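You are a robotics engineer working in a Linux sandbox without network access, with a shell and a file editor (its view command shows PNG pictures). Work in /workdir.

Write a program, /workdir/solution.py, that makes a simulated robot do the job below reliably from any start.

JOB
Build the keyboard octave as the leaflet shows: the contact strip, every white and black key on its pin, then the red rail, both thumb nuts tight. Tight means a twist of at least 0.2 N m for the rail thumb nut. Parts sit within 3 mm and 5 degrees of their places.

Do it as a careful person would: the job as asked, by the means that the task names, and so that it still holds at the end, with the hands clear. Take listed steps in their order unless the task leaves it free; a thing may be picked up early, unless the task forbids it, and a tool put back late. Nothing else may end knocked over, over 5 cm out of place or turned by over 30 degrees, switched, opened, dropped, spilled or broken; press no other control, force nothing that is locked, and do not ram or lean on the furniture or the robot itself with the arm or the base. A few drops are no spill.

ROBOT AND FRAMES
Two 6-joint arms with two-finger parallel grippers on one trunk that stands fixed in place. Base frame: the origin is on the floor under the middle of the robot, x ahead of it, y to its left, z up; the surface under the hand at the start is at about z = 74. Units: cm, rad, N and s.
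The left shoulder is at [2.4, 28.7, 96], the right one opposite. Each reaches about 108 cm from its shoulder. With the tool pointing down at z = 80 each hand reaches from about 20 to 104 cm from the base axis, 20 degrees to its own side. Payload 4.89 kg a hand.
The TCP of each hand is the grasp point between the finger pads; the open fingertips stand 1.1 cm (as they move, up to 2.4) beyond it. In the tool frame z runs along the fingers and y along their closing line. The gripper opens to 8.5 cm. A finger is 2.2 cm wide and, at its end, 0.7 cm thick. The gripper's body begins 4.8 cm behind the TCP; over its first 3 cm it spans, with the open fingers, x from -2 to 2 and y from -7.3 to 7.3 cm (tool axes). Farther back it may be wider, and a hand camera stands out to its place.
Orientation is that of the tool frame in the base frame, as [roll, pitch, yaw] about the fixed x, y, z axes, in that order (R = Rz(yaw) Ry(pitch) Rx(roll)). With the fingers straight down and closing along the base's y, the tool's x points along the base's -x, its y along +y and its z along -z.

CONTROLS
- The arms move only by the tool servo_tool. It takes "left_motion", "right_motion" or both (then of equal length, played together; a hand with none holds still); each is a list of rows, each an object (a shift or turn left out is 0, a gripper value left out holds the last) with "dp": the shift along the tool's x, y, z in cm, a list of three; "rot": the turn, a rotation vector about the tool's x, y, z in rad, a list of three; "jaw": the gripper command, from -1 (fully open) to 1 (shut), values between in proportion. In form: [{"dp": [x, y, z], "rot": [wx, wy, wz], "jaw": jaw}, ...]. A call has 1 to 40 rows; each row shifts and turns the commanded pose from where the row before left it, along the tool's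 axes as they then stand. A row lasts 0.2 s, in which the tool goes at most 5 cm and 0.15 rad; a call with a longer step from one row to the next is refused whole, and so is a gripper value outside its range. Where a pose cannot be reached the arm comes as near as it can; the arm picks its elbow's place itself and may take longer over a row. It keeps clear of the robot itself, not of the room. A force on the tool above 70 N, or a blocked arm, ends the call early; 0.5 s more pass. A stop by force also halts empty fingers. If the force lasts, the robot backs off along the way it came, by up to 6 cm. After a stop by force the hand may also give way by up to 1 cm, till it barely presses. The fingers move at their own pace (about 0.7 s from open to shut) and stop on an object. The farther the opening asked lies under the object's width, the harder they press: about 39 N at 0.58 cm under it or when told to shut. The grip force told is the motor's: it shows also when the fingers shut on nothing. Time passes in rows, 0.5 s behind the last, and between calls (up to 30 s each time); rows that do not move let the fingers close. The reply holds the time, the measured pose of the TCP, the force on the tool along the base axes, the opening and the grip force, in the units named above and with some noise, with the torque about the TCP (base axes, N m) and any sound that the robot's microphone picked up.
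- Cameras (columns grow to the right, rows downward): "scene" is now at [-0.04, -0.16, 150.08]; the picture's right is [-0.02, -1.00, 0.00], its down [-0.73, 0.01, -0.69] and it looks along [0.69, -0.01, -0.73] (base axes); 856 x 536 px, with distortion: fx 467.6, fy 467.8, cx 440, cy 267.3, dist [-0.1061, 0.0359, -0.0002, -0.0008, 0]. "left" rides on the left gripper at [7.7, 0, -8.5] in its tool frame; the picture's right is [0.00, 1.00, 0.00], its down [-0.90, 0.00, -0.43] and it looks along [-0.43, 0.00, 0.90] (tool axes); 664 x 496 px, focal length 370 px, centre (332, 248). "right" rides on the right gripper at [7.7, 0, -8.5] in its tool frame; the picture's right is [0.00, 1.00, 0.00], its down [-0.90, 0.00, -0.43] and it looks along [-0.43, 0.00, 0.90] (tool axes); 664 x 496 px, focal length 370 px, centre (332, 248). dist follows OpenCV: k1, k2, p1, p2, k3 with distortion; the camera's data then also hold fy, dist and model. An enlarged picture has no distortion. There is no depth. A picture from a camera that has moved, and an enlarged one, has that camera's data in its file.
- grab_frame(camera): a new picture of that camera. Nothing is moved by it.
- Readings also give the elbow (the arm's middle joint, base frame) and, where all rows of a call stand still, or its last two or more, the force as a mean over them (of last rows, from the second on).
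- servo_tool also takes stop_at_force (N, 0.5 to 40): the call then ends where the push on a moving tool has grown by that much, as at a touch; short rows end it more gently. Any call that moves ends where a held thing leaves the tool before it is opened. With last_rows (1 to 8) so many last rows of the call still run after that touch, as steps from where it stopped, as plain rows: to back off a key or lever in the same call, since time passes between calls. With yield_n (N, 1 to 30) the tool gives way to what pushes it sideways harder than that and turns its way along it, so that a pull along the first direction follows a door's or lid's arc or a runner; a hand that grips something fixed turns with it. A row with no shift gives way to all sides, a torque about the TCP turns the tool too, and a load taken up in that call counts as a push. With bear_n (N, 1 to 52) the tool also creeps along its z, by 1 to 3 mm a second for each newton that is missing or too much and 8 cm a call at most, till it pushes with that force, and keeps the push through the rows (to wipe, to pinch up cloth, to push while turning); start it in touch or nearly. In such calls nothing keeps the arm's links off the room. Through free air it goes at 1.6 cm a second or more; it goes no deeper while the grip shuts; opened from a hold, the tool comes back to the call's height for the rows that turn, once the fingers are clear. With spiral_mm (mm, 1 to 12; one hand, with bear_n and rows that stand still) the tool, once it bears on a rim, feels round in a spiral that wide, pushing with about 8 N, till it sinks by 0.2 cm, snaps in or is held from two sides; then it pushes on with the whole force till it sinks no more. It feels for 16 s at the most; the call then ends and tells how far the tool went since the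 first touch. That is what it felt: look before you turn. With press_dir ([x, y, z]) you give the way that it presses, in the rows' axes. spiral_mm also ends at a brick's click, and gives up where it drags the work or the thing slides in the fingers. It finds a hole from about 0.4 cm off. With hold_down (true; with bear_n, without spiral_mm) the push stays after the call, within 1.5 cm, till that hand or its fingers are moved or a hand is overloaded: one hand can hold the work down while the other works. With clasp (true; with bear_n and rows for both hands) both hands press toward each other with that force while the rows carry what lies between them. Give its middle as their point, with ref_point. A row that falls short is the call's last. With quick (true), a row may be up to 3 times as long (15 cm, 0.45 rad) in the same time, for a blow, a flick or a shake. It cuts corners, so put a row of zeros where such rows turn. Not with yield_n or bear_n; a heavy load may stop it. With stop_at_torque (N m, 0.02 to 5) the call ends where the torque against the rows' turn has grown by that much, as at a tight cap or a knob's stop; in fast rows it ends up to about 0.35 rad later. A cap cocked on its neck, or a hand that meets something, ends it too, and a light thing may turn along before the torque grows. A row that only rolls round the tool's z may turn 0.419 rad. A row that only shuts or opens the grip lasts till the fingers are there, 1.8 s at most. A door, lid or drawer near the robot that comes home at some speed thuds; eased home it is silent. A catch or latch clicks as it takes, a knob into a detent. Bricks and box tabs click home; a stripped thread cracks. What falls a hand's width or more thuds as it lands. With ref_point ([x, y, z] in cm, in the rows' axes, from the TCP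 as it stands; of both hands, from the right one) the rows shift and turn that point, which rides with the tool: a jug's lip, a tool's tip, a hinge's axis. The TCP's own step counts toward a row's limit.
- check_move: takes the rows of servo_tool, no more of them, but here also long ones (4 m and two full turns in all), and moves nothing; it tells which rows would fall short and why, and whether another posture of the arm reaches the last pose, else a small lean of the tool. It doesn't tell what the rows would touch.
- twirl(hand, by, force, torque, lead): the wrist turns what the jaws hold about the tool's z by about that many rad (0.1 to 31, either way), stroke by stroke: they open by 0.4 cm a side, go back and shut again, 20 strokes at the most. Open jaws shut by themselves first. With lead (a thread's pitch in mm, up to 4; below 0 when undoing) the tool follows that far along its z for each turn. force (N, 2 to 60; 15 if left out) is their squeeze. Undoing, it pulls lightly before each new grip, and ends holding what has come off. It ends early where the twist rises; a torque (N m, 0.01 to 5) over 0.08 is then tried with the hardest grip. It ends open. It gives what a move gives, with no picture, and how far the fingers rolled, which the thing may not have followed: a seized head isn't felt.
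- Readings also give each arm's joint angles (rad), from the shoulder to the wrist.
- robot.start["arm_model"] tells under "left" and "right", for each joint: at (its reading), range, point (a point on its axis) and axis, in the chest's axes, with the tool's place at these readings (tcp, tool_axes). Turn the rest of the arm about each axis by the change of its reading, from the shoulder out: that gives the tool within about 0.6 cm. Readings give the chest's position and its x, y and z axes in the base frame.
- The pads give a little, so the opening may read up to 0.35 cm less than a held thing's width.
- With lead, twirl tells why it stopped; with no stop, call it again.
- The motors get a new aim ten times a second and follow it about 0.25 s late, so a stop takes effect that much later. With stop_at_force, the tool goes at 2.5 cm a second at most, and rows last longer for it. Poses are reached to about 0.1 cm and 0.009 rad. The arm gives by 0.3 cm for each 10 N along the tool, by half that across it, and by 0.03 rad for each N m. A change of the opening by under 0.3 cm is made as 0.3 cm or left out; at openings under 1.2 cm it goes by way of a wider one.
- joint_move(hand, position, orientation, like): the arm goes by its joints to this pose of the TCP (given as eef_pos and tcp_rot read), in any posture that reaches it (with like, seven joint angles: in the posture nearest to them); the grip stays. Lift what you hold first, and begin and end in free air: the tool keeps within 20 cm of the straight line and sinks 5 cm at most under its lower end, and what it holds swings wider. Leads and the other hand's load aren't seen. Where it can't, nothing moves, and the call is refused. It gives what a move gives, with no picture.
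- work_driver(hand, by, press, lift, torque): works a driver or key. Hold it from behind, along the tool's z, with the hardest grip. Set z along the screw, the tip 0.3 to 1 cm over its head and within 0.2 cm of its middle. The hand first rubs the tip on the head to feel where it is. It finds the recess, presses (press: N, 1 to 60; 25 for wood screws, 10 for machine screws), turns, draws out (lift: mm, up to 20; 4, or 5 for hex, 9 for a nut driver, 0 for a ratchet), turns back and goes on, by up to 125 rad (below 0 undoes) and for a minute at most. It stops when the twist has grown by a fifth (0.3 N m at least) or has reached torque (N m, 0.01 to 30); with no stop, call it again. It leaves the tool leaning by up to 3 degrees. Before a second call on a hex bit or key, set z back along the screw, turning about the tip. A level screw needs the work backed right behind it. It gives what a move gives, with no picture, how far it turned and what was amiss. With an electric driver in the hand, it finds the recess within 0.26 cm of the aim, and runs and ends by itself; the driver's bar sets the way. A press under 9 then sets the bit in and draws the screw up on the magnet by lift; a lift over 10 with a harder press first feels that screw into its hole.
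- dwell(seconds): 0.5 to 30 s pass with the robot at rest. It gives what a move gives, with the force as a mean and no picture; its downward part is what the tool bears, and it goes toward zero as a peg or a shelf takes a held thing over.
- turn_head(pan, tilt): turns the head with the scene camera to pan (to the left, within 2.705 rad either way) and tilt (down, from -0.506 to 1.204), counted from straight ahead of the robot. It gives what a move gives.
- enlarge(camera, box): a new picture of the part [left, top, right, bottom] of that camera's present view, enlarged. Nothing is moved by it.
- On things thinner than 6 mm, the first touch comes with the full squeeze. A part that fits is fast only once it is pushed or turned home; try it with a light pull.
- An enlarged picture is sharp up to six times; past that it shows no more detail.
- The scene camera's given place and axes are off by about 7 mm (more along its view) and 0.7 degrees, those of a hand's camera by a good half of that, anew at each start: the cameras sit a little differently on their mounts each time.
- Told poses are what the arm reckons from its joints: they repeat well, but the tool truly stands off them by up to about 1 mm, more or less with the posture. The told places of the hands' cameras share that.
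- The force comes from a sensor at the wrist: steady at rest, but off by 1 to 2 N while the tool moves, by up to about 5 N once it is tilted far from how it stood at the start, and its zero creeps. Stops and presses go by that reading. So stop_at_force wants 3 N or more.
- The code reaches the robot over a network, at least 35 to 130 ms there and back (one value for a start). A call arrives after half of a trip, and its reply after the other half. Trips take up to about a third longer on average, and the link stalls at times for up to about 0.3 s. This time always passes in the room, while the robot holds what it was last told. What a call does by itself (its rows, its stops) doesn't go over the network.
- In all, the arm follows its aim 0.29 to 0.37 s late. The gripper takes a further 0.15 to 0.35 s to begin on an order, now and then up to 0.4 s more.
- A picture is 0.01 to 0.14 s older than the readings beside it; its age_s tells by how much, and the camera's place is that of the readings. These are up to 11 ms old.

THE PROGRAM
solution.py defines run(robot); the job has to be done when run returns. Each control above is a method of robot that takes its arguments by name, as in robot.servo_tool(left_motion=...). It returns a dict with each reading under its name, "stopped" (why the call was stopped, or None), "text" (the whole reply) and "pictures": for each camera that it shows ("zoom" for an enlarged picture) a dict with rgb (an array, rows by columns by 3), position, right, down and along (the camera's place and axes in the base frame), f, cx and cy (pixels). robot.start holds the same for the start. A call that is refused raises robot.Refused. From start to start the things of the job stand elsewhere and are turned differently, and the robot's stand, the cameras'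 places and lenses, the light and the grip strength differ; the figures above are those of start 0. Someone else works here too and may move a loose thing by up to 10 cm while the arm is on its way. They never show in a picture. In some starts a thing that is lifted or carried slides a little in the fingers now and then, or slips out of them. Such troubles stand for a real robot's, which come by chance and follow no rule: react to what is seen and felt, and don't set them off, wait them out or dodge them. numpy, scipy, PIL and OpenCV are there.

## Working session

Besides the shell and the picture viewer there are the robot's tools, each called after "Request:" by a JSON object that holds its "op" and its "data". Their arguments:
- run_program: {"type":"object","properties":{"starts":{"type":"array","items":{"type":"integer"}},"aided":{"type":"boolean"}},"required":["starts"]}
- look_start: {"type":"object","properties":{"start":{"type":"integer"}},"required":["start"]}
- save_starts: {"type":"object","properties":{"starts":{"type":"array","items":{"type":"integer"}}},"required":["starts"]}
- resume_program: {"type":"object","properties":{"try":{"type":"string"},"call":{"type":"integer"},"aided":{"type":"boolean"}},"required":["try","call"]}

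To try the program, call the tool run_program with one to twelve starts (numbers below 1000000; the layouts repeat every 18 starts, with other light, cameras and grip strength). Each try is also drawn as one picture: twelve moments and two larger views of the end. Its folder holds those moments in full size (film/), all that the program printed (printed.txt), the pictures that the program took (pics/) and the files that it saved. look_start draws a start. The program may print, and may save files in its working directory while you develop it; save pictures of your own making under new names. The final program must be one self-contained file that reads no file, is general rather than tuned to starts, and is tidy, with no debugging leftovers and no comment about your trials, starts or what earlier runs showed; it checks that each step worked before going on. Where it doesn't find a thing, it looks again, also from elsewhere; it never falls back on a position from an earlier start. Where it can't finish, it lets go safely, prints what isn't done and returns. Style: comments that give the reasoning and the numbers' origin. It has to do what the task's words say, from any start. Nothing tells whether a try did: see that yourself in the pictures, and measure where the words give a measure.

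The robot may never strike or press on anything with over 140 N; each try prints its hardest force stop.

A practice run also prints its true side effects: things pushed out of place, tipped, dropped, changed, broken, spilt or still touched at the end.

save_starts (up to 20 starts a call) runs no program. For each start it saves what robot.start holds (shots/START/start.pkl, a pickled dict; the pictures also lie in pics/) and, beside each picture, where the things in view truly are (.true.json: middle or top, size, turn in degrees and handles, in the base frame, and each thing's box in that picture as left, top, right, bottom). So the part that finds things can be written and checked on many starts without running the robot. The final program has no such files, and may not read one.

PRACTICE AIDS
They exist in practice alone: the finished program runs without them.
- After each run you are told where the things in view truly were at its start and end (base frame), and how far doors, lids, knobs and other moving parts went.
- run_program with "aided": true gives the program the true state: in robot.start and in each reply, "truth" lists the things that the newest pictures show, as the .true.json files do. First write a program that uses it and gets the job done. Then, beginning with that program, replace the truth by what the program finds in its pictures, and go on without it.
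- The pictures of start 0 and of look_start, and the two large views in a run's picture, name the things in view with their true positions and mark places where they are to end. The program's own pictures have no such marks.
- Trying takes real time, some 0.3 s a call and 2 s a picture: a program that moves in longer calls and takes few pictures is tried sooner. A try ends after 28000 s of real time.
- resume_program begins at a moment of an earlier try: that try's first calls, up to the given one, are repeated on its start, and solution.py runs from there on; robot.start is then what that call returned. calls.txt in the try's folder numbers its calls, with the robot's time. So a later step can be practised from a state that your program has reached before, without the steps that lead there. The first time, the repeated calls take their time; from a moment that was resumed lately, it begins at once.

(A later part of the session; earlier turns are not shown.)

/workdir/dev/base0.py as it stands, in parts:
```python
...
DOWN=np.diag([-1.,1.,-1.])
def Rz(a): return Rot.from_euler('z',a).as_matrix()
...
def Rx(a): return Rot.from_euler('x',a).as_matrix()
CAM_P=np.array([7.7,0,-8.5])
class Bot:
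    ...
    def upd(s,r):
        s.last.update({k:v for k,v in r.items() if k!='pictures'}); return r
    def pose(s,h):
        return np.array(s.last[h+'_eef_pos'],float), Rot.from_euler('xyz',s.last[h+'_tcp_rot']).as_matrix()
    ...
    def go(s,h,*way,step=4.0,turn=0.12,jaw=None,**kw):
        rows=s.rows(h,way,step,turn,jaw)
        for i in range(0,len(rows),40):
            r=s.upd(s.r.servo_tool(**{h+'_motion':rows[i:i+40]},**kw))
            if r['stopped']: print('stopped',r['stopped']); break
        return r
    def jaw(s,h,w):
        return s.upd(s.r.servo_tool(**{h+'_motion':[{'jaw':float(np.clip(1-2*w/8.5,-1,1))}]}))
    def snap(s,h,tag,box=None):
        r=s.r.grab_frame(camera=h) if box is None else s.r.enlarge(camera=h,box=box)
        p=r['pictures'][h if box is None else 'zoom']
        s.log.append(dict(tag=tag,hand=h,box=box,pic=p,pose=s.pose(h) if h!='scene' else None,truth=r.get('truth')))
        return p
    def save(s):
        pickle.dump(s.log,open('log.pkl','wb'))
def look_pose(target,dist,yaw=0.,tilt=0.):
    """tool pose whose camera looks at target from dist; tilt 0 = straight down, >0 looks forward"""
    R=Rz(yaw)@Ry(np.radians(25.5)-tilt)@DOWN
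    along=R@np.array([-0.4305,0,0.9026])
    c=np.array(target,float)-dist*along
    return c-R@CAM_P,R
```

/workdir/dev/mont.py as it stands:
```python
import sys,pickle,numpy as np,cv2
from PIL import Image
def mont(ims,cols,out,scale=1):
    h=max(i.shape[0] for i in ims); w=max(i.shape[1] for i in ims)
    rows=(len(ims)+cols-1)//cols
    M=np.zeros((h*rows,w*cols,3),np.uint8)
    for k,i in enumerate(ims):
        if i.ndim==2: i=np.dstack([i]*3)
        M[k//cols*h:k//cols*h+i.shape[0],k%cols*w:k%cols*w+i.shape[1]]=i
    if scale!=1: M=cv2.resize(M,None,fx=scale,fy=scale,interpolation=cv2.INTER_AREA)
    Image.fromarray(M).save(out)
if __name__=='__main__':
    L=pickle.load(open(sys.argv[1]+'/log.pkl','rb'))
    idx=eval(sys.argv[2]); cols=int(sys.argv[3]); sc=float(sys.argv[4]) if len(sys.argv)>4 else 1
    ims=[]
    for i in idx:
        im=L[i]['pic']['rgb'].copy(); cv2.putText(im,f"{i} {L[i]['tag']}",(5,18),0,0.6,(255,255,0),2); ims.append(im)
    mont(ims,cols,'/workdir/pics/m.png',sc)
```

View /workdir/pics/m.png

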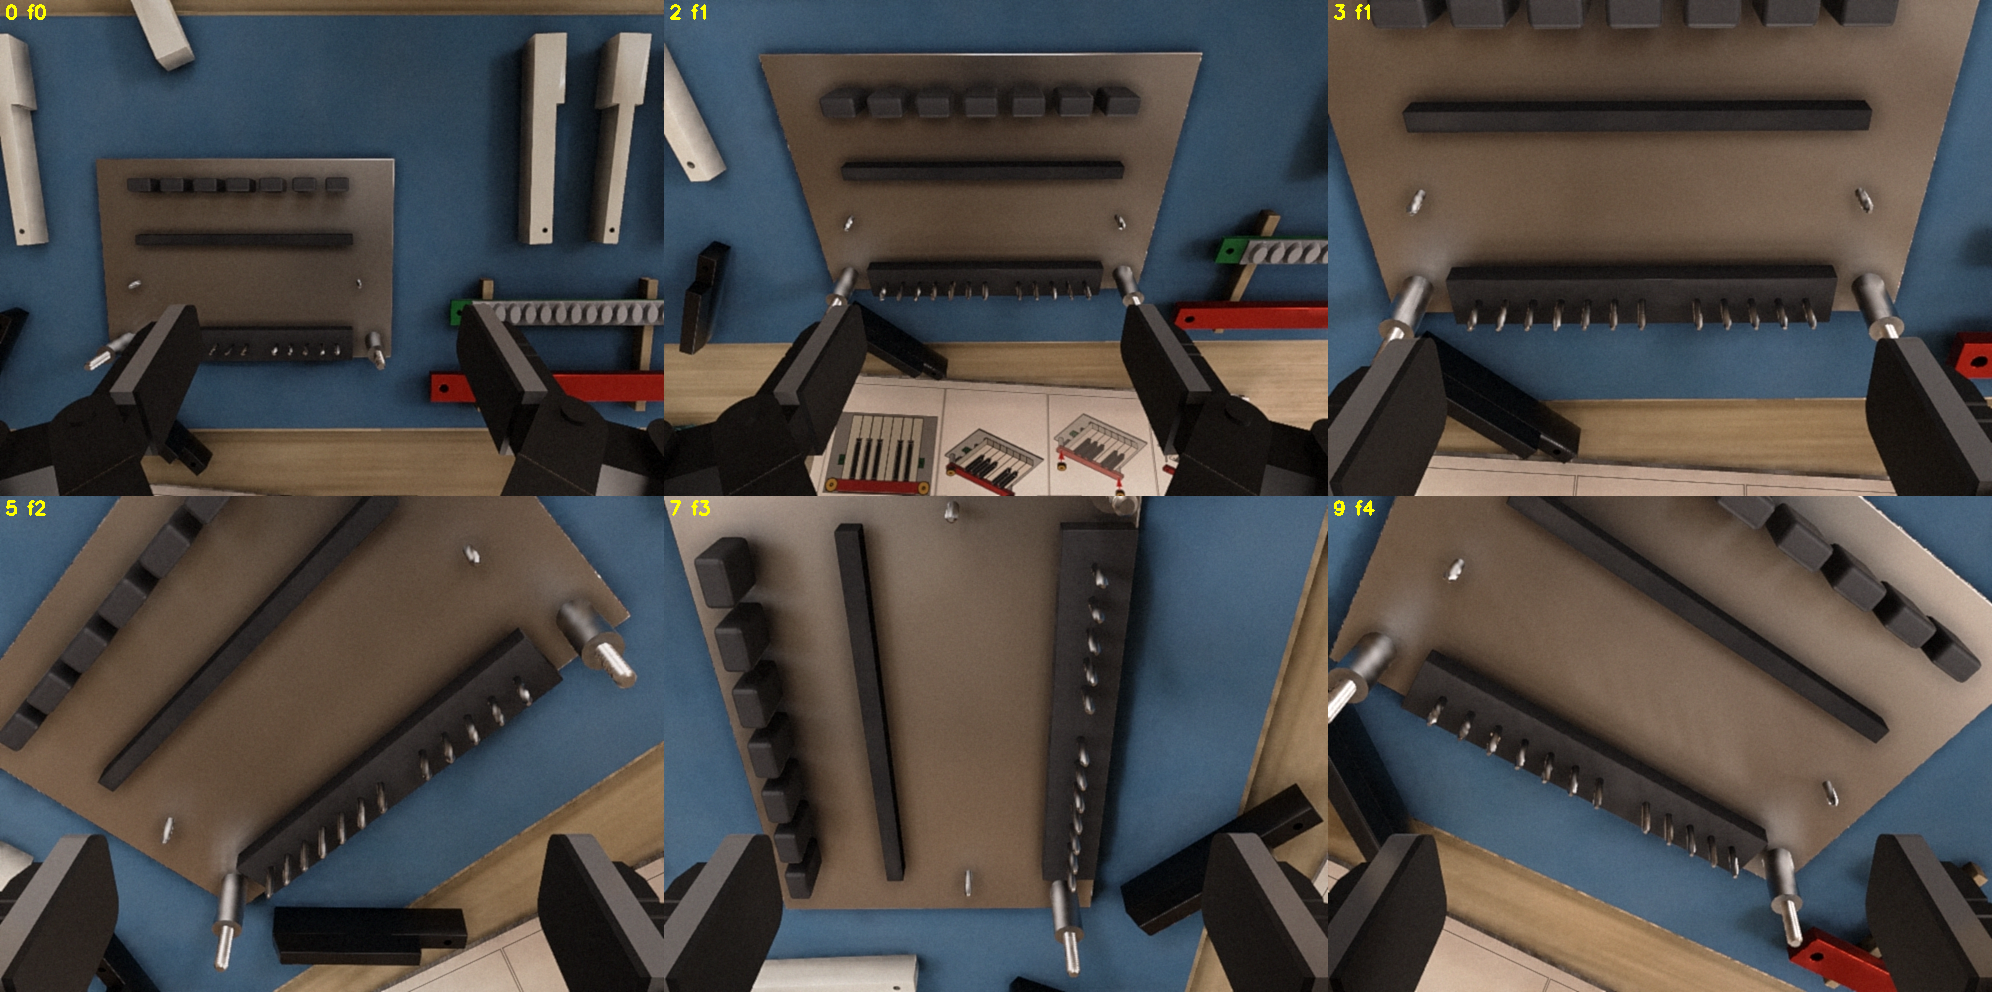

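```bash
cd /workdir; python3 -c "
import pickle
L=pickle.load(open('runs/004_start2/log.pkl','rb'))
seen=set()
for l in L:
    for t in l['truth']:
        if t['name'] not in seen: seen.add(t['name']); print(t)
import numpy as np
for l in L[:4]:
    p,R=l['pose']; c=l['pic']
    print(R.T@(c['position']-p), R.T@c['right'],R.T@c['down'],R.T@c['along'],c['f'],c['cx'],c['cy'])
import json
for s in range(18):
    d=pickle.load(open(f'shots/{s}/start.pkl','rb'))
    print(s,[ (c,p['f'],p['rgb'].shape,p.get('dist')) for c,p in d['pictures'].items()], d['left_eef_pos'],d['right_eef_pos'],d['chest position'],d['head pan, tilt'])
    for c in ['scene','left','right']:
        for t in json.load(open(f'shots/{s}/pics/000_{c}.true.json'))['things']:
            if 'keyboard' in t['name']: print('   ',t)
"; cat runs/004_start2/calls.txt | tail -3
```

```text
{'name': 'contact strip', 'centre': [85.0, 29.5, 76.6], 'size': [19.0, 2.0, 0.9], 'yaw': -90.0, 'tilt': 0, 'foot_top_z': [76.1, 77.0]}
{'name': 'red hinge rail', 'centre': [91.0, 29.5, 76.5], 'size': [22.0, 2.2, 0.9], 'yaw': -90.0, 'tilt': 0, 'foot_top_z': [76.1, 77.0]}
{'name': 'right notched white key', 'centre': [72.0, 37.5, 76.0], 'size': [2.2, 15.0, 1.8], 'yaw': -87.0, 'tilt': 0, 'foot_top_z': [75.1, 76.9]}
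{'name': 'twice notched white key', 'centre': [59.2, -3.5, 75.7], 'size': [2.2, 15.0, 1.8], 'yaw': 113.0, 'tilt': 6, 'foot_top_z': [74.0, 77.4]}
{'name': 'left notched white key', 'centre': [75.9, 46.8, 74.9], 'size': [2.2, 15.0, 1.8], 'yaw': 91.0, 'tilt': 0, 'foot_top_z': [74.0, 75.8]}
{'name': 'loose black key', 'centre': [89.4, -17.1, 76.5], 'size': [1.1, 10.1, 2.9], 'yaw': 61.0, 'tilt': 0, 'foot_top_z': [75.1, 78.0]}
{'name': 'rail thumb nut', 'centre': [69.0, -30.5, 75.7], 'size': [2.6, 2.6, 1.3], 'yaw': -90.0, 'tilt': 0, 'foot_top_z': [75.1, 76.4]}
[ 7.67987337  0.06901028 -8.55995225] [-9.82357897e-05  1.00000049e+00 -6.74317897e-04] [-9.03021307e-01 -3.72979422e-04 -4.29471908e-01] [-4.29471374e-01  5.72593725e-04  9.03021362e-01] 369.6 332.0 248.0
[ 7.71186108  0.04897237 -8.59118155] [-2.25430338e-04  1.00000053e+00 -6.12499249e-04] [-9.02955875e-01 -4.73280279e-04 -4.29660743e-01] [-4.29660331e-01  4.72371248e-04  9.02956165e-01] 611.1 332.0 244.7
[ 7.63650765  0.01941685 -8.46385101] [ 2.75846401e-04  1.00000331e+00 -1.18109138e-03] [-9.01984106e-01 -2.96431544e-04 -4.31805366e-01] [-0.43180152  0.00106075  0.90198386] 369.6 332.0 248.0
[ 7.62507732e+00 -5.53848055e-04 -8.47224856e+00] [ 7.81526069e-05  1.00000358e+00 -1.15080788e-03] [-9.01733148e-01 -3.96364492e-04 -4.32147467e-01] [-0.43224233  0.00106177  0.90174789] 611.1 332.0 244.7
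0 [('scene', 467.6, (536, 856, 3), array([-0.1061,  0.0359, -0.0002, -0.0008,  0.    ])), ('right', 369.6, (496, 664, 3), None), ('left', 369.6, (496, 664, 3), None)] [61.38, 13.06, 101.5] [63.06, -37.13, 105.83] [0.0, 0.02, 96.0] [-0.019, 0.813]
1 [('scene', 463.8, (536, 856, 3), array([-0.1061,  0.0359, -0.0002, -0.0008,  0.    ])), ('right', 369.6, (496, 664, 3), None), ('left', 369.6, (496, 664, 3), None)] [50.48, 32.62, 104.72] [54.23, -14.14, 103.76] [-0.0, -0.02, 95.99] [0.155, 0.801]
2 [('scene', 470.8, (536, 856, 3), array([-0.1061,  0.0359, -0.0002, -0.0008,  0.    ])), ('right', 369.6, (496, 664, 3), None), ('left', 369.6, (496, 664, 3), None)] [60.77, 29.96, 100.64] [54.53, -31.84, 106.34] [0.0, -0.0, 95.99] [0.045, 0.824]
3 [('scene', 412.2, (536, 856, 3), array([-0.1061,  0.0359, -0.0002, -0.0008,  0.    ])), ('right', 369.6, (496, 664, 3), None), ('left', 369.6, (496, 664, 3), None)] [57.01, 17.68, 104.94] [58.13, -28.46, 105.1] [-0.0, 0.01, 95.98] [-0.023, 0.81]
4 [('scene', 407.4, (536, 856, 3), array([-0.1061,  0.0359, -0.0002, -0.0008,  0.    ])), ('right', 369.6, (496, 664, 3), None), ('left', 369.6, (496, 664, 3), None)] [54.02, 15.05, 102.25] [57.96, -32.28, 106.84] [-0.01, 0.0, 96.01] [-0.094, 0.808]
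5 [('scene', 442.7, (536, 856, 3), array([-0.1061,  0.0359, -0.0002, -0.0008,  0.    ])), ('right', 369.6, (496, 664, 3), None), ('left', 369.6, (496, 664, 3), None)] [66.13, 21.35, 101.22] [61.88, -31.07, 101.78] [0.01, 0.0, 96.01] [-0.021, 0.785]
6 [('scene', 439.0, (536, 856, 3), array([-0.1061,  0.0359, -0.0002, -0.0008,  0.    ])), ('right', 369.6, (496, 664, 3), None), ('left', 369.6, (496, 664, 3), None)] [54.22, 14.22, 104.32] [59.21, -42.61, 105.21] [0.02, 0.0, 96.0] [-0.019, 0.813]
7 [('scene', 438.4, (536, 856, 3), array([-0.1061,  0.0359, -0.0002, -0.0008,  0.    ])), ('right', 369.6, (496, 664, 3), None), ('left', 369.6, (496, 664, 3), None)] [54.55, 12.97, 108.38] [60.83, -44.52, 103.12] [-0.01, 0.01, 96.01] [-0.068, 0.803]
8 [('scene', 421.1, (536, 856, 3), array([-0.1061,  0.0359, -0.0002, -0.0008,  0.    ])), ('right', 369.6, (496, 664, 3), None), ('left', 369.6, (496, 664, 3), None)] [62.28, 20.78, 107.07] [69.17, -36.42, 102.47] [-0.0, -0.01, 95.99] [-0.087, 0.766]
9 [('scene', 416.8, (536, 856, 3), array([-0.1061,  0.0359, -0.0002, -0.0008,  0.    ])), ('right', 369.6, (496, 664, 3), None), ('left', 369.6, (496, 664, 3), None)] [48.75, 27.74, 106.67] [52.84, -18.71, 105.86] [-0.01, -0.01, 95.98] [0.11, 0.808]
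10 [('scene', 353.5, (536, 856, 3), array([-0.1061,  0.0359, -0.0002, -0.0008,  0.    ])), ('right', 369.6, (496, 664, 3), None), ('left', 369.6, (496, 664, 3), None)] [52.12, 20.63, 109.52] [59.57, -28.54, 104.86] [-0.01, -0.01, 96.01] [-0.143, 0.766]
11 [('scene', 400.4, (536, 856, 3), array([-0.1061,  0.0359, -0.0002, -0.0008,  0.    ])), ('right', 369.6, (496, 664, 3), None), ('left', 369.6, (496, 664, 3), None)] [61.97, 27.35, 101.89] [60.43, -35.05, 109.71] [0.03, -0.01, 96.0] [-0.08, 0.812]
12 [('scene', 480.7, (536, 856, 3), array([-0.1061,  0.0359, -0.0002, -0.0008,  0.    ])), ('right', 369.6, (496, 664, 3), None), ('left', 369.6, (496, 664, 3), None)] [64.86, 26.71, 99.21] [54.34, -31.07, 105.47] [0.01, 0.0, 96.0] [-0.058, 0.806]
13 [('scene', 405.9, (536, 856, 3), array([-0.1061,  0.0359, -0.0002, -0.0008,  0.    ])), ('right', 369.6, (496, 664, 3), None), ('left', 369.6, (496, 664, 3), None)] [54.72, 24.04, 109.08] [65.44, -31.77, 105.56] [0.0, 0.0, 96.0] [0.068, 0.798]
14 [('scene', 400.6, (536, 856, 3), array([-0.1061,  0.0359, -0.0002, -0.0008,  0.    ])), ('right', 369.6, (496, 664, 3), None), ('left', 369.6, (496, 664, 3), None)] [54.84, 11.95, 106.93] [59.47, -32.9, 104.39] [0.01, -0.02, 96.0] [-0.044, 0.754]
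15 [('scene', 487.9, (536, 856, 3), array([-0.1061,  0.0359, -0.0002, -0.0008,  0.    ])), ('right', 369.6, (496, 664, 3), None), ('left', 369.6, (496, 664, 3), None)] [57.71, 27.7, 102.35] [61.45, -29.4, 99.16] [0.0, -0.01, 96.0] [0.038, 0.799]
16 [('scene', 394.3, (536, 856, 3), array([-0.1061,  0.0359, -0.0002, -0.0008,  0.    ])), ('right', 369.6, (496, 664, 3), None), ('left', 369.6, (496, 664, 3), None)] [58.81, 19.49, 103.81] [59.86, -28.28, 103.03] [0.01, 0.0, 96.0] [0.024, 0.789]
17 [('scene', 404.3, (536, 856, 3), array([-0.1061,  0.0359, -0.0002, -0.0008,  0.    ])), ('right', 369.6, (496, 664, 3), None), ('left', 369.6, (496, 664, 3), None)] [65.46, 27.93, 104.41] [58.57, -22.65, 101.25] [0.0, 0.01, 96.01] [0.045, 0.759]
22 17.2 s servo_tool
23 17.3 s grab_frame
24 17.4 s enlarge
```

```bash
cd /workdir; cat > dev/kin0.py <<'E'
import numpy as np,pickle
from scipy.spatial.transform import Rotation as Rot
d=pickle.load(open('/workdir/shots/0/start.pkl','rb'))
def hat(a): return np.array([[0,-a[2],a[1]],[a[2],0,-a[0]],[-a[1],a[0],0]])
def fk(m,q):
    R=np.eye(3);t=np.zeros(3);ax=[];pt=[]
    for a,p,q0,qq in zip(m['axis'],m['point'],m['at'],q):
        a=np.array(a);p=np.array(p)
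        ax.append(R@a);pt.append(R@p+t)
        if not a.any(): continue
        K=hat(a/np.linalg.norm(a));th=qq-q0
        Q=np.eye(3)+np.sin(th)*K+(1-np.cos(th))*K@K
        t=t+R@(p-Q@p);R=R@Q
    return R@np.array(m['tcp'])+t+[0,0,96],R@np.array(m['tool_axes']).T,np.array(ax),np.array(pt)+[0,0,96]
if __name__=='__main__':
    for h in ['left','right']:
        m=d['arm_model'][h]
        p,R,ax,pt=fk(m,[0,np.pi/2,0,0,np.pi/2,np.pi/2,0])
        print(h,p.round(2));print(R.round(3));print(ax.round(3));print(pt.round(2))
E
python3 dev/kin0.py
```

```text
left [97.71 28.59 71.79]
[[-1. -0.  0.]
 [-0.  1. -0.]
 [-0. -0. -1.]]
[[ 0.  0. -1.]
 [ 0.  1.  0.]
 [ 0.  0.  0.]
 [ 0.  1.  0.]
 [-0. -1. -0.]
 [ 1. -0.  0.]
 [-0.  0.  1.]]
[[ 6.   42.   96.  ]
 [ 6.   28.2  96.  ]
 [ 6.   28.2  96.  ]
 [48.51 41.3  96.  ]
 [87.71 41.29 96.  ]
 [87.71 28.6  96.  ]
 [97.71 28.6  86.  ]]
right [ 97.7  -28.61  71.8 ]
[[-1.  0.  0.]
 [ 0.  1. -0.]
 [-0. -0. -1.]]
[[ 0.  0.  1.]
 [ 0.  1.  0.]
 [ 0.  0.  0.]
 [ 0.  1.  0.]
 [-0. -1.  0.]
 [-1.  0.  0.]
 [ 0. -0. -1.]]
[[  6.   -42.    96.  ]
 [  6.   -28.2   96.  ]
 [  6.   -28.2   96.  ]
 [ 48.5  -41.3   96.  ]
 [ 87.7  -41.31  96.  ]
 [ 87.71 -28.61  96.  ]
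 [ 97.7  -28.61  86.01]]
```

```bash
cd /workdir; cat > dev/ex2.py <<'E'
def zoom_at(b,h,tag,P,half):
    p,R=b.pose(h)
    c=p+R@CAM_P
    ax=np.array([[0,1,0],[-0.9026,0,-0.4305],[-0.4305,0,0.9026]])@R.T
    v=ax@(np.array(P)-c); u=332+369.6*v[0]/v[2]; w=248+369.6*v[1]/v[2]
    hw=half*369.6/v[2]; hh=hw*496/664
    box=[max(0,u-hw),max(0,w-hh),min(664,u+hw),min(496,w+hh)]
    return b.snap(h,tag,[int(x) for x in box])
def run(robot):
    b=Bot(robot)
    # strip and rail
    b.go('left',look_pose([86,29.5,77],24,0,0.45)); robot.dwell(seconds=0.5)
    b.snap('left','strip'); zoom_at(b,'left','stripL',[87,35,77],6); zoom_at(b,'left','stripR',[87,24,77],6)
    b.go('left',look_pose([72,32,77],24,0,0.2)); robot.dwell(seconds=0.5)
    b.snap('left','keys'); zoom_at(b,'left','keysz',[72,32,77],11)
    # black keys, nuts
    b.go('right',look_pose([86.9,-27.6,77],20,0,0.6)); robot.dwell(seconds=0.5)
    b.snap('right','black'); zoom_at(b,'right','blackz',[86.9,-27.6,76.5],6)
    b.go('right',look_pose([90.3,-38.6,75],22,0,0.5)); robot.dwell(seconds=0.5)
    b.snap('right','blackside'); zoom_at(b,'right','blacksidez',[90.3,-38.6,75],6)
    b.go('right',look_pose([76,-30.5,76],18,0,0.6)); robot.dwell(seconds=0.5)
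    zoom_at(b,'right','nut',[76,-30.5,76],3)
    # touch the mat with shut fingers
    for w in (0,1.5,3,5):
        b.go('right',([72,-18.5,80],DOWN),jaw=1-2*w/8.5) if w<4 else b.go('right',([72,-5,81],DOWN),([70,12-25,84],DOWN),([80,-20,84],DOWN),([80,-20,80],DOWN),jaw=1-2*w/8.5)
        r=b.upd(robot.dwell(seconds=0.8))
        p,R=b.pose('right')
        b.snap('right',f'fing{w}')
        r=b.go('right',(p-[0,0,4],DOWN),step=0.15,stop_at_force=3)
        print(w,r['right_grip_width'],r['right_eef_pos'],r['right_force'])
        r=b.upd(robot.dwell(seconds=0.5))
        print(w,r['right_grip_width'],r['right_eef_pos'],r['right_force'])
        b.go('right',(p+[0,0,2],DOWN))
    # pick a white key and show it
    R=Rz(np.radians(-2))@DOWN
    b.go('left',([71.5,32,84],R),jaw=1-2*3/8.5); robot.dwell(seconds=0.5)
    b.go('left',([71.5,32,78.0],R),step=1)
    r=b.jaw('left',0); print(r['text'])
    b.snap('left','held')
    b.go('left',([71.5,32,92],R))
    b.snap('left','held')
    b.go('left',([60,8,105],Rx(-1.57)@DOWN))
    b.go('right',([62,-22,95],DOWN))
    b.go('right',([60,-12,100],Rx(1.2)@Rz(-1.57*0)@DOWN),jaw=-1);robot.dwell(seconds=0.5)
    b.snap('right','under'); zoom_at(b,'right','underz',[60,6,105],9)
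    b.snap('scene','sc',[340,130,520,240])
    b.save()
E
cat dev/base0.py dev/ex2.py > solution.py
```

```text
(no output)
```

Request:
{"op": "run_program", "data": {"starts": [2], "aided": true}}

```text
start 2: the program ran to its end; ended at 71 s after 58 calls; force stops 0; side effects: keys white4 is still touched; picture: runs/005_start2/film.png
truly, at the start (base frame, cm): contact strip middle [85.0, 29.5, 76.6], turned -90.0 degrees; red hinge rail middle [91.0, 29.5, 76.5], turned -90.0 degrees; right notched white key middle [72.0, 37.5, 76.0], turned -87.0 degrees; twice notched white key middle [59.2, -3.5, 75.7], turned 113.0 degrees; left notched white key middle [75.9, 46.8, 74.9], turned 91.0 degrees; right notched white key middle [72.0, -24.0, 76.0], turned -88.0 degrees; twice notched white key middle [72.0, 32.0, 76.0], turned -92.0 degrees; twice notched white key middle [72.0, -13.0, 76.0], turned -87.0 degrees; left notched white key middle [72.0, 26.5, 76.0], turned -88.0 degrees; loose black key middle [89.4, -17.1, 76.5], turned 61.0 degrees; loose black key middle [94.6, -3.4, 76.5], turned -47.0 degrees; loose black key middle [86.9, -27.6, 76.5], turned -32.0 degrees; loose black key middle [90.3, -38.6, 74.6], turned -24.0 degrees; loose black key middle [77.4, -40.0, 75.4], turned 70.0 degrees; rail thumb nut middle [69.0, -30.5, 75.7], turned -90.0 degrees; rail thumb nut middle [76.0, -30.5, 75.7], turned -90.0 degrees
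truly, at the end (base frame, cm): contact strip middle [85.0, 29.5, 76.6], turned -90.0 degrees; red hinge rail middle [91.0, 29.5, 76.5], turned -90.0 degrees; right notched white key middle [72.0, 37.5, 76.0], turned -87.0 degrees; twice notched white key middle [59.2, -3.5, 75.7], turned 113.0 degrees; left notched white key middle [75.9, 46.8, 74.9], turned 91.0 degrees; right notched white key middle [72.0, -24.0, 76.0], turned -88.0 degrees; twice notched white key middle [60.2, 6.0, 104.8], turned -173.0 degrees; twice notched white key middle [79.1, -19.0, 76.0], turned -85.0 degrees; left notched white key middle [72.0, 26.5, 76.0], turned -88.0 degrees; loose black key middle [89.4, -17.1, 76.5], turned 61.0 degrees; loose black key middle [94.6, -3.4, 76.5], turned -47.0 degrees; loose black key middle [86.9, -27.6, 76.5], turned -32.0 degrees; loose black key middle [90.3, -38.6, 74.6], turned -24.0 degrees; loose black key middle [77.4, -40.0, 75.4], turned 70.0 degrees; rail thumb nut middle [69.0, -30.5, 75.7], turned -90.0 degrees; rail thumb nut middle [76.0, -30.5, 75.7], turned -90.0 degrees
stopped stopped in row 19 (right hand): the force on the tool changed by as much as was asked; the commanded pose now lies on the row's line, as far along as the tool got
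0 0.0 [72.0, -18.59, 77.38] [0.6, -0.5, 0.2]
0 0.0 [72.0, -18.59, 77.38] [0.6, -0.5, -0.1]
stopped stopped in row 20 (right hand): the force on the tool changed by as much as was asked; the commanded pose now lies on the row's line, as far along as the tool got
1.5 1.5 [71.94, -18.53, 77.46] [-0.1, 0.3, -0.1]
1.5 1.5 [71.94, -18.52, 77.46] [-0.2, 0.2, -0.8]
stopped stopped in row 20 (right hand): the force on the tool changed by as much as was asked; the commanded pose now lies on the row's line, as far along as the tool got
3 2.99 [72.04, -18.48, 77.36] [-0.1, -0.3, 0.3]
3 2.99 [72.04, -18.48, 77.37] [0.0, -0.2, -0.2]
stopped stopped in row 11 (right hand): the force on the tool changed by as much as was asked; the commanded pose now lies on the row's line, as far along as the tool got
5 5.0 [80.0, -20.07, 78.88] [0.1, -0.8, 0.4]
5 5.0 [80.0, -20.07, 78.88] [0.0, -0.7, -0.1]
clock: 60.2
left_eef_pos: [71.5, 32.07, 77.98]
left_tcp_rot: [-3.14, 0.0, 3.109]
left_force: [0.0, 0.1, -0.1]
left_mean force: [-0.21, 0.25, -0.17]
left_ft_torque: [-0.02, 0.02, 0.02]
left_grip_width: 1.09
left_finger_force: 36.8
left_joint angles: [-0.054, 0.674, 0.0, 1.658, 2.332, 1.569, -0.087]
left_elbow: [32.49, 42.69, 129.19]
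right_eef_pos: [79.99, -19.99, 82.05]
right_tcp_rot: [-3.141, 0.0, 3.14]
right_force: [1.0, 0.2, -1.2]
right_mean force: [0.87, 0.03, -1.29]
right_ft_torque: [-0.03, 0.14, -0.01]
right_grip_width: 5.0
right_finger_force: 0.0
right_joint angles: [0.115, 0.831, 0.0, 1.227, 2.059, 1.571, 0.117]
right_elbow: [37.09, -37.7, 124.61]
left joints allow a turn about the tool's z of: [2.967, -3.142]
chest position: [0.0, -0.0, 95.99]
chest axes: [[1.0, 0.0, 0.0], [0.0, 1.0, 0.0], [0.0, 0.0, 1.0]]
head pan, tilt: [0.045, 0.824]
```

```bash
cd /workdir; head -12 runs/005_start2/printed.txt;  python3 dev/mont.py runs/005_start2 "[1,2,4,6,8,9]" 3
```

```text
stopped stopped in row 19 (right hand): the force on the tool changed by as much as was asked; the commanded pose now lies on the row's line, as far along as the tool got
0 0.0 [72.0, -18.59, 77.38] [0.6, -0.5, 0.2]
0 0.0 [72.0, -18.59, 77.38] [0.6, -0.5, -0.1]
stopped stopped in row 20 (right hand): the force on the tool changed by as much as was asked; the commanded pose now lies on the row's line, as far along as the tool got
1.5 1.5 [71.94, -18.53, 77.46] [-0.1, 0.3, -0.1]
1.5 1.5 [71.94, -18.52, 77.46] [-0.2, 0.2, -0.8]
stopped stopped in row 20 (right hand): the force on the tool changed by as much as was asked; the commanded pose now lies on the row's line, as far along as the tool got
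3 2.99 [72.04, -18.48, 77.36] [-0.1, -0.3, 0.3]
3 2.99 [72.04, -18.48, 77.37] [0.0, -0.2, -0.2]
stopped stopped in row 11 (right hand): the force on the tool changed by as much as was asked; the commanded pose now lies on the row's line, as far along as the tool got
5 5.0 [80.0, -20.07, 78.88] [0.1, -0.8, 0.4]
5 5.0 [80.0, -20.07, 78.88] [0.0, -0.7, -0.1]
```

View /workdir/pics/m.png

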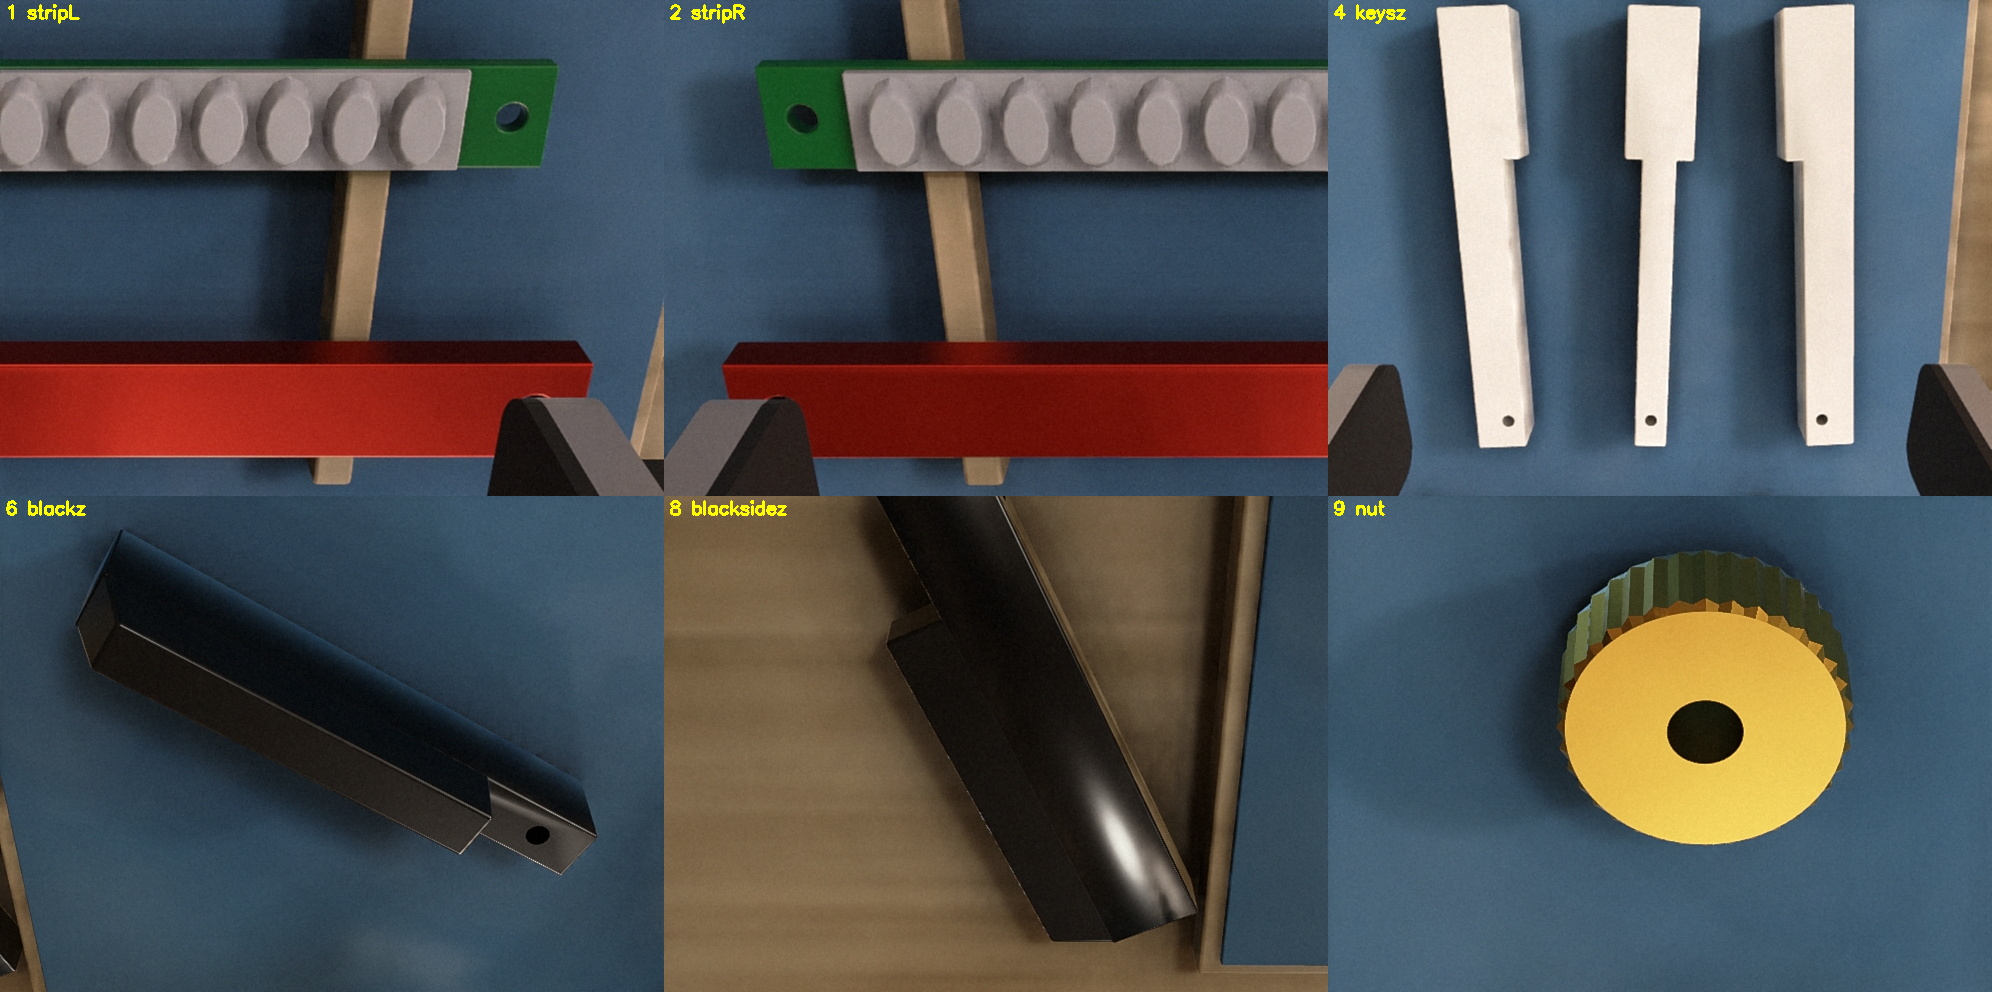

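```bash
cd /workdir; python3 dev/mont.py runs/005_start2 "[11,14,15,16,17,18]" 3; ls -l --time-style=full-iso runs/005_start2 runs/005_start2/pics | awk '{print $7,$9}' | head -60 | tr '\n' ' '
```

```text
    00:00:00.000000000 calls.txt 02:25:52.725080859 film 00:00:00.000000000 film.png 02:25:18.129082412 log.pkl 02:25:18.081383306 pics 02:24:45.537083876 printed.txt 02:22:24.643274123 solution.py       00:00:00.000000000 000_left.json 00:00:00.000000000 000_left.png 00:00:00.000000000 000_right.json 00:00:00.000000000 000_right.png 00:00:00.000000000 000_scene.json 00:00:00.000000000 000_scene.png 00:00:00.000000000 003_left.json 00:00:00.000000000 003_left.png 00:00:00.000000000 004_zoom.json 00:00:00.000000000 004_zoom.png 00:00:00.000000000 005_zoom.json 00:00:00.000000000 005_zoom.png 00:00:00.000000000 009_left.json 00:00:00.000000000 009_left.png 00:00:00.000000000 010_zoom.json 00:00:00.000000000 010_zoom.png 00:00:00.000000000 013_right.json 00:00:00.000000000 013_right.png 00:00:00.000000000 014_zoom.json 00:00:00.000000000 014_zoom.png 00:00:00.000000000 018_right.json 00:00:00.000000000 018_right.png 00:00:00.000000000 019_zoom.json 00:00:00.000000000 019_zoom.png 00:00:00.000000000 022_zoom.json 00:00:00.000000000 022_zoom.png 00:00:00.000000000 026_right.json 00:00:00.000000000 026_right.png 00:00:00.000000000 033_right.json 00:00:00.000000000 033_right.png 00:00:00.000000000 041_right.json 00:00:00.000000000 041_right.png 00:00:00.000000000 049_right.json 00:00:00.000000000 049_right.png 00:00:00.000000000 059_left.json 00:00:00.000000000 059_left.png 00:00:00.000000000 061_left.json 00:00:00.000000000 061_left.png 00:00:00.000000000 068_right.json 00:00:00.000000000 068_right.png 00:00:00.000000000 069_zoom.json 00:00:00.000000000 069_zoom.png 00:00:00.000000000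 070_zoom.json 00:00:00.000000000 070_zoom.png 
```

View /workdir/pics/m.png

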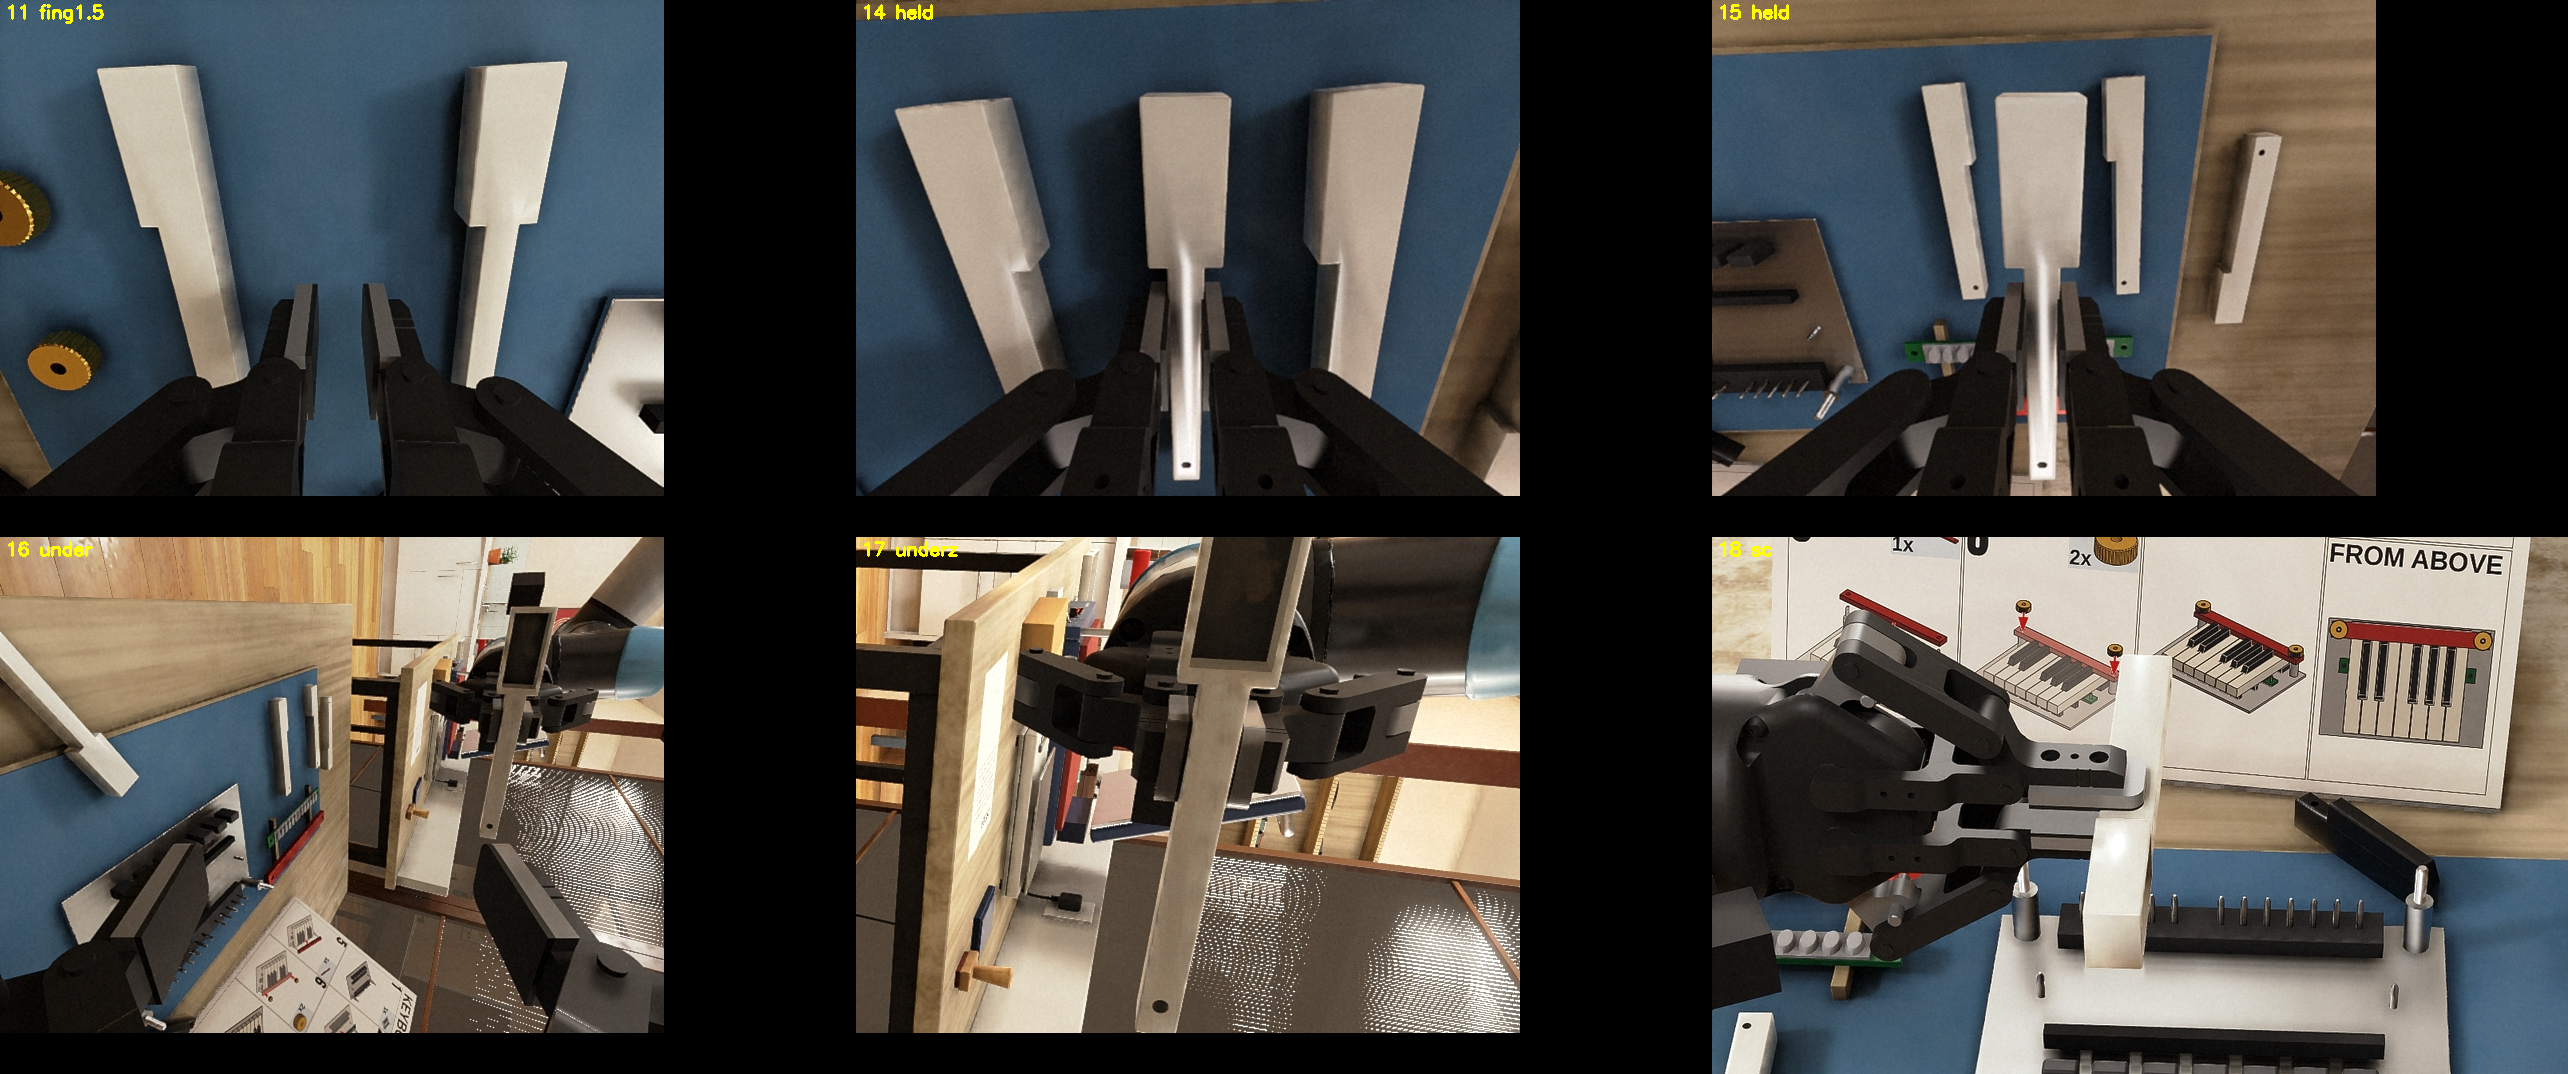

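```bash
cd /workdir; cat > dev/meas0.py <<'E'
import numpy as np,pickle,cv2
from PIL import Image
L=pickle.load(open('/workdir/runs/004_start2/log.pkl','rb'))
for i in (2,3,7):
    Image.fromarray(cv2.resize(L[i]['pic']['rgb'],None,fx=2,fy=2,interpolation=cv2.INTER_CUBIC)).save(f'/workdir/pics/t{i}.png')
def bp(i,u,v,z):
    c=L[i]['pic']; d=c['along']+c['right']*(u-c['cx'])/c['f']+c['down']*(v-c['cy'])/c['f']
    return (c['position']+d*(z-c['position'][2])/d[2]).round(2)
print('plate',bp(2,96,55,75.4),bp(2,538,53,75.4))
print('pads',bp(2,156,95,77.3),bp(2,476,95,77.3),bp(2,156,108,77.3))
print('rest',bp(2,178,168,76.4),bp(2,460,168,76.4),bp(2,178,180,76.4))
print('back',bp(2,204,271,76.4),bp(2,440,269,76.4),bp(2,208,296,76.4))
print('strip pins',bp(2,187,219,75.4),bp(2,454,217,75.4))
print('pins',bp(3,147,303,76.4),bp(3,478,301,76.4))
print('post top',bp(3,67,327,79),bp(3,558,325,79))
print('plate back',bp(3,595,310,75.4))
E
python3 dev/meas0.py
```

```text
plate [72.97 -7.53 75.4 ] [72.91 15.33 75.4 ]
pads [74.53 -4.11 77.3 ] [74.56 11.86 77.3 ] [75.16 -4.28 77.3 ]
rest [78.74 -4.31 76.4 ] [78.77 12.14 76.4 ] [79.49 -4.49 76.4 ]
back [86.33 -4.28 76.4 ] [86.2  12.19 76.4 ] [88.64 -4.44 76.4 ]
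strip pins [82.72 -4.99 75.4 ] [82.61 12.78 75.4 ]
pins [87.47 -3.38 76.4 ] [87.41 10.96 76.4 ]
post top [86.51 -5.68 79.  ] [86.47 13.43 79.  ]
plate back [88.79 16.72 75.4 ]
```

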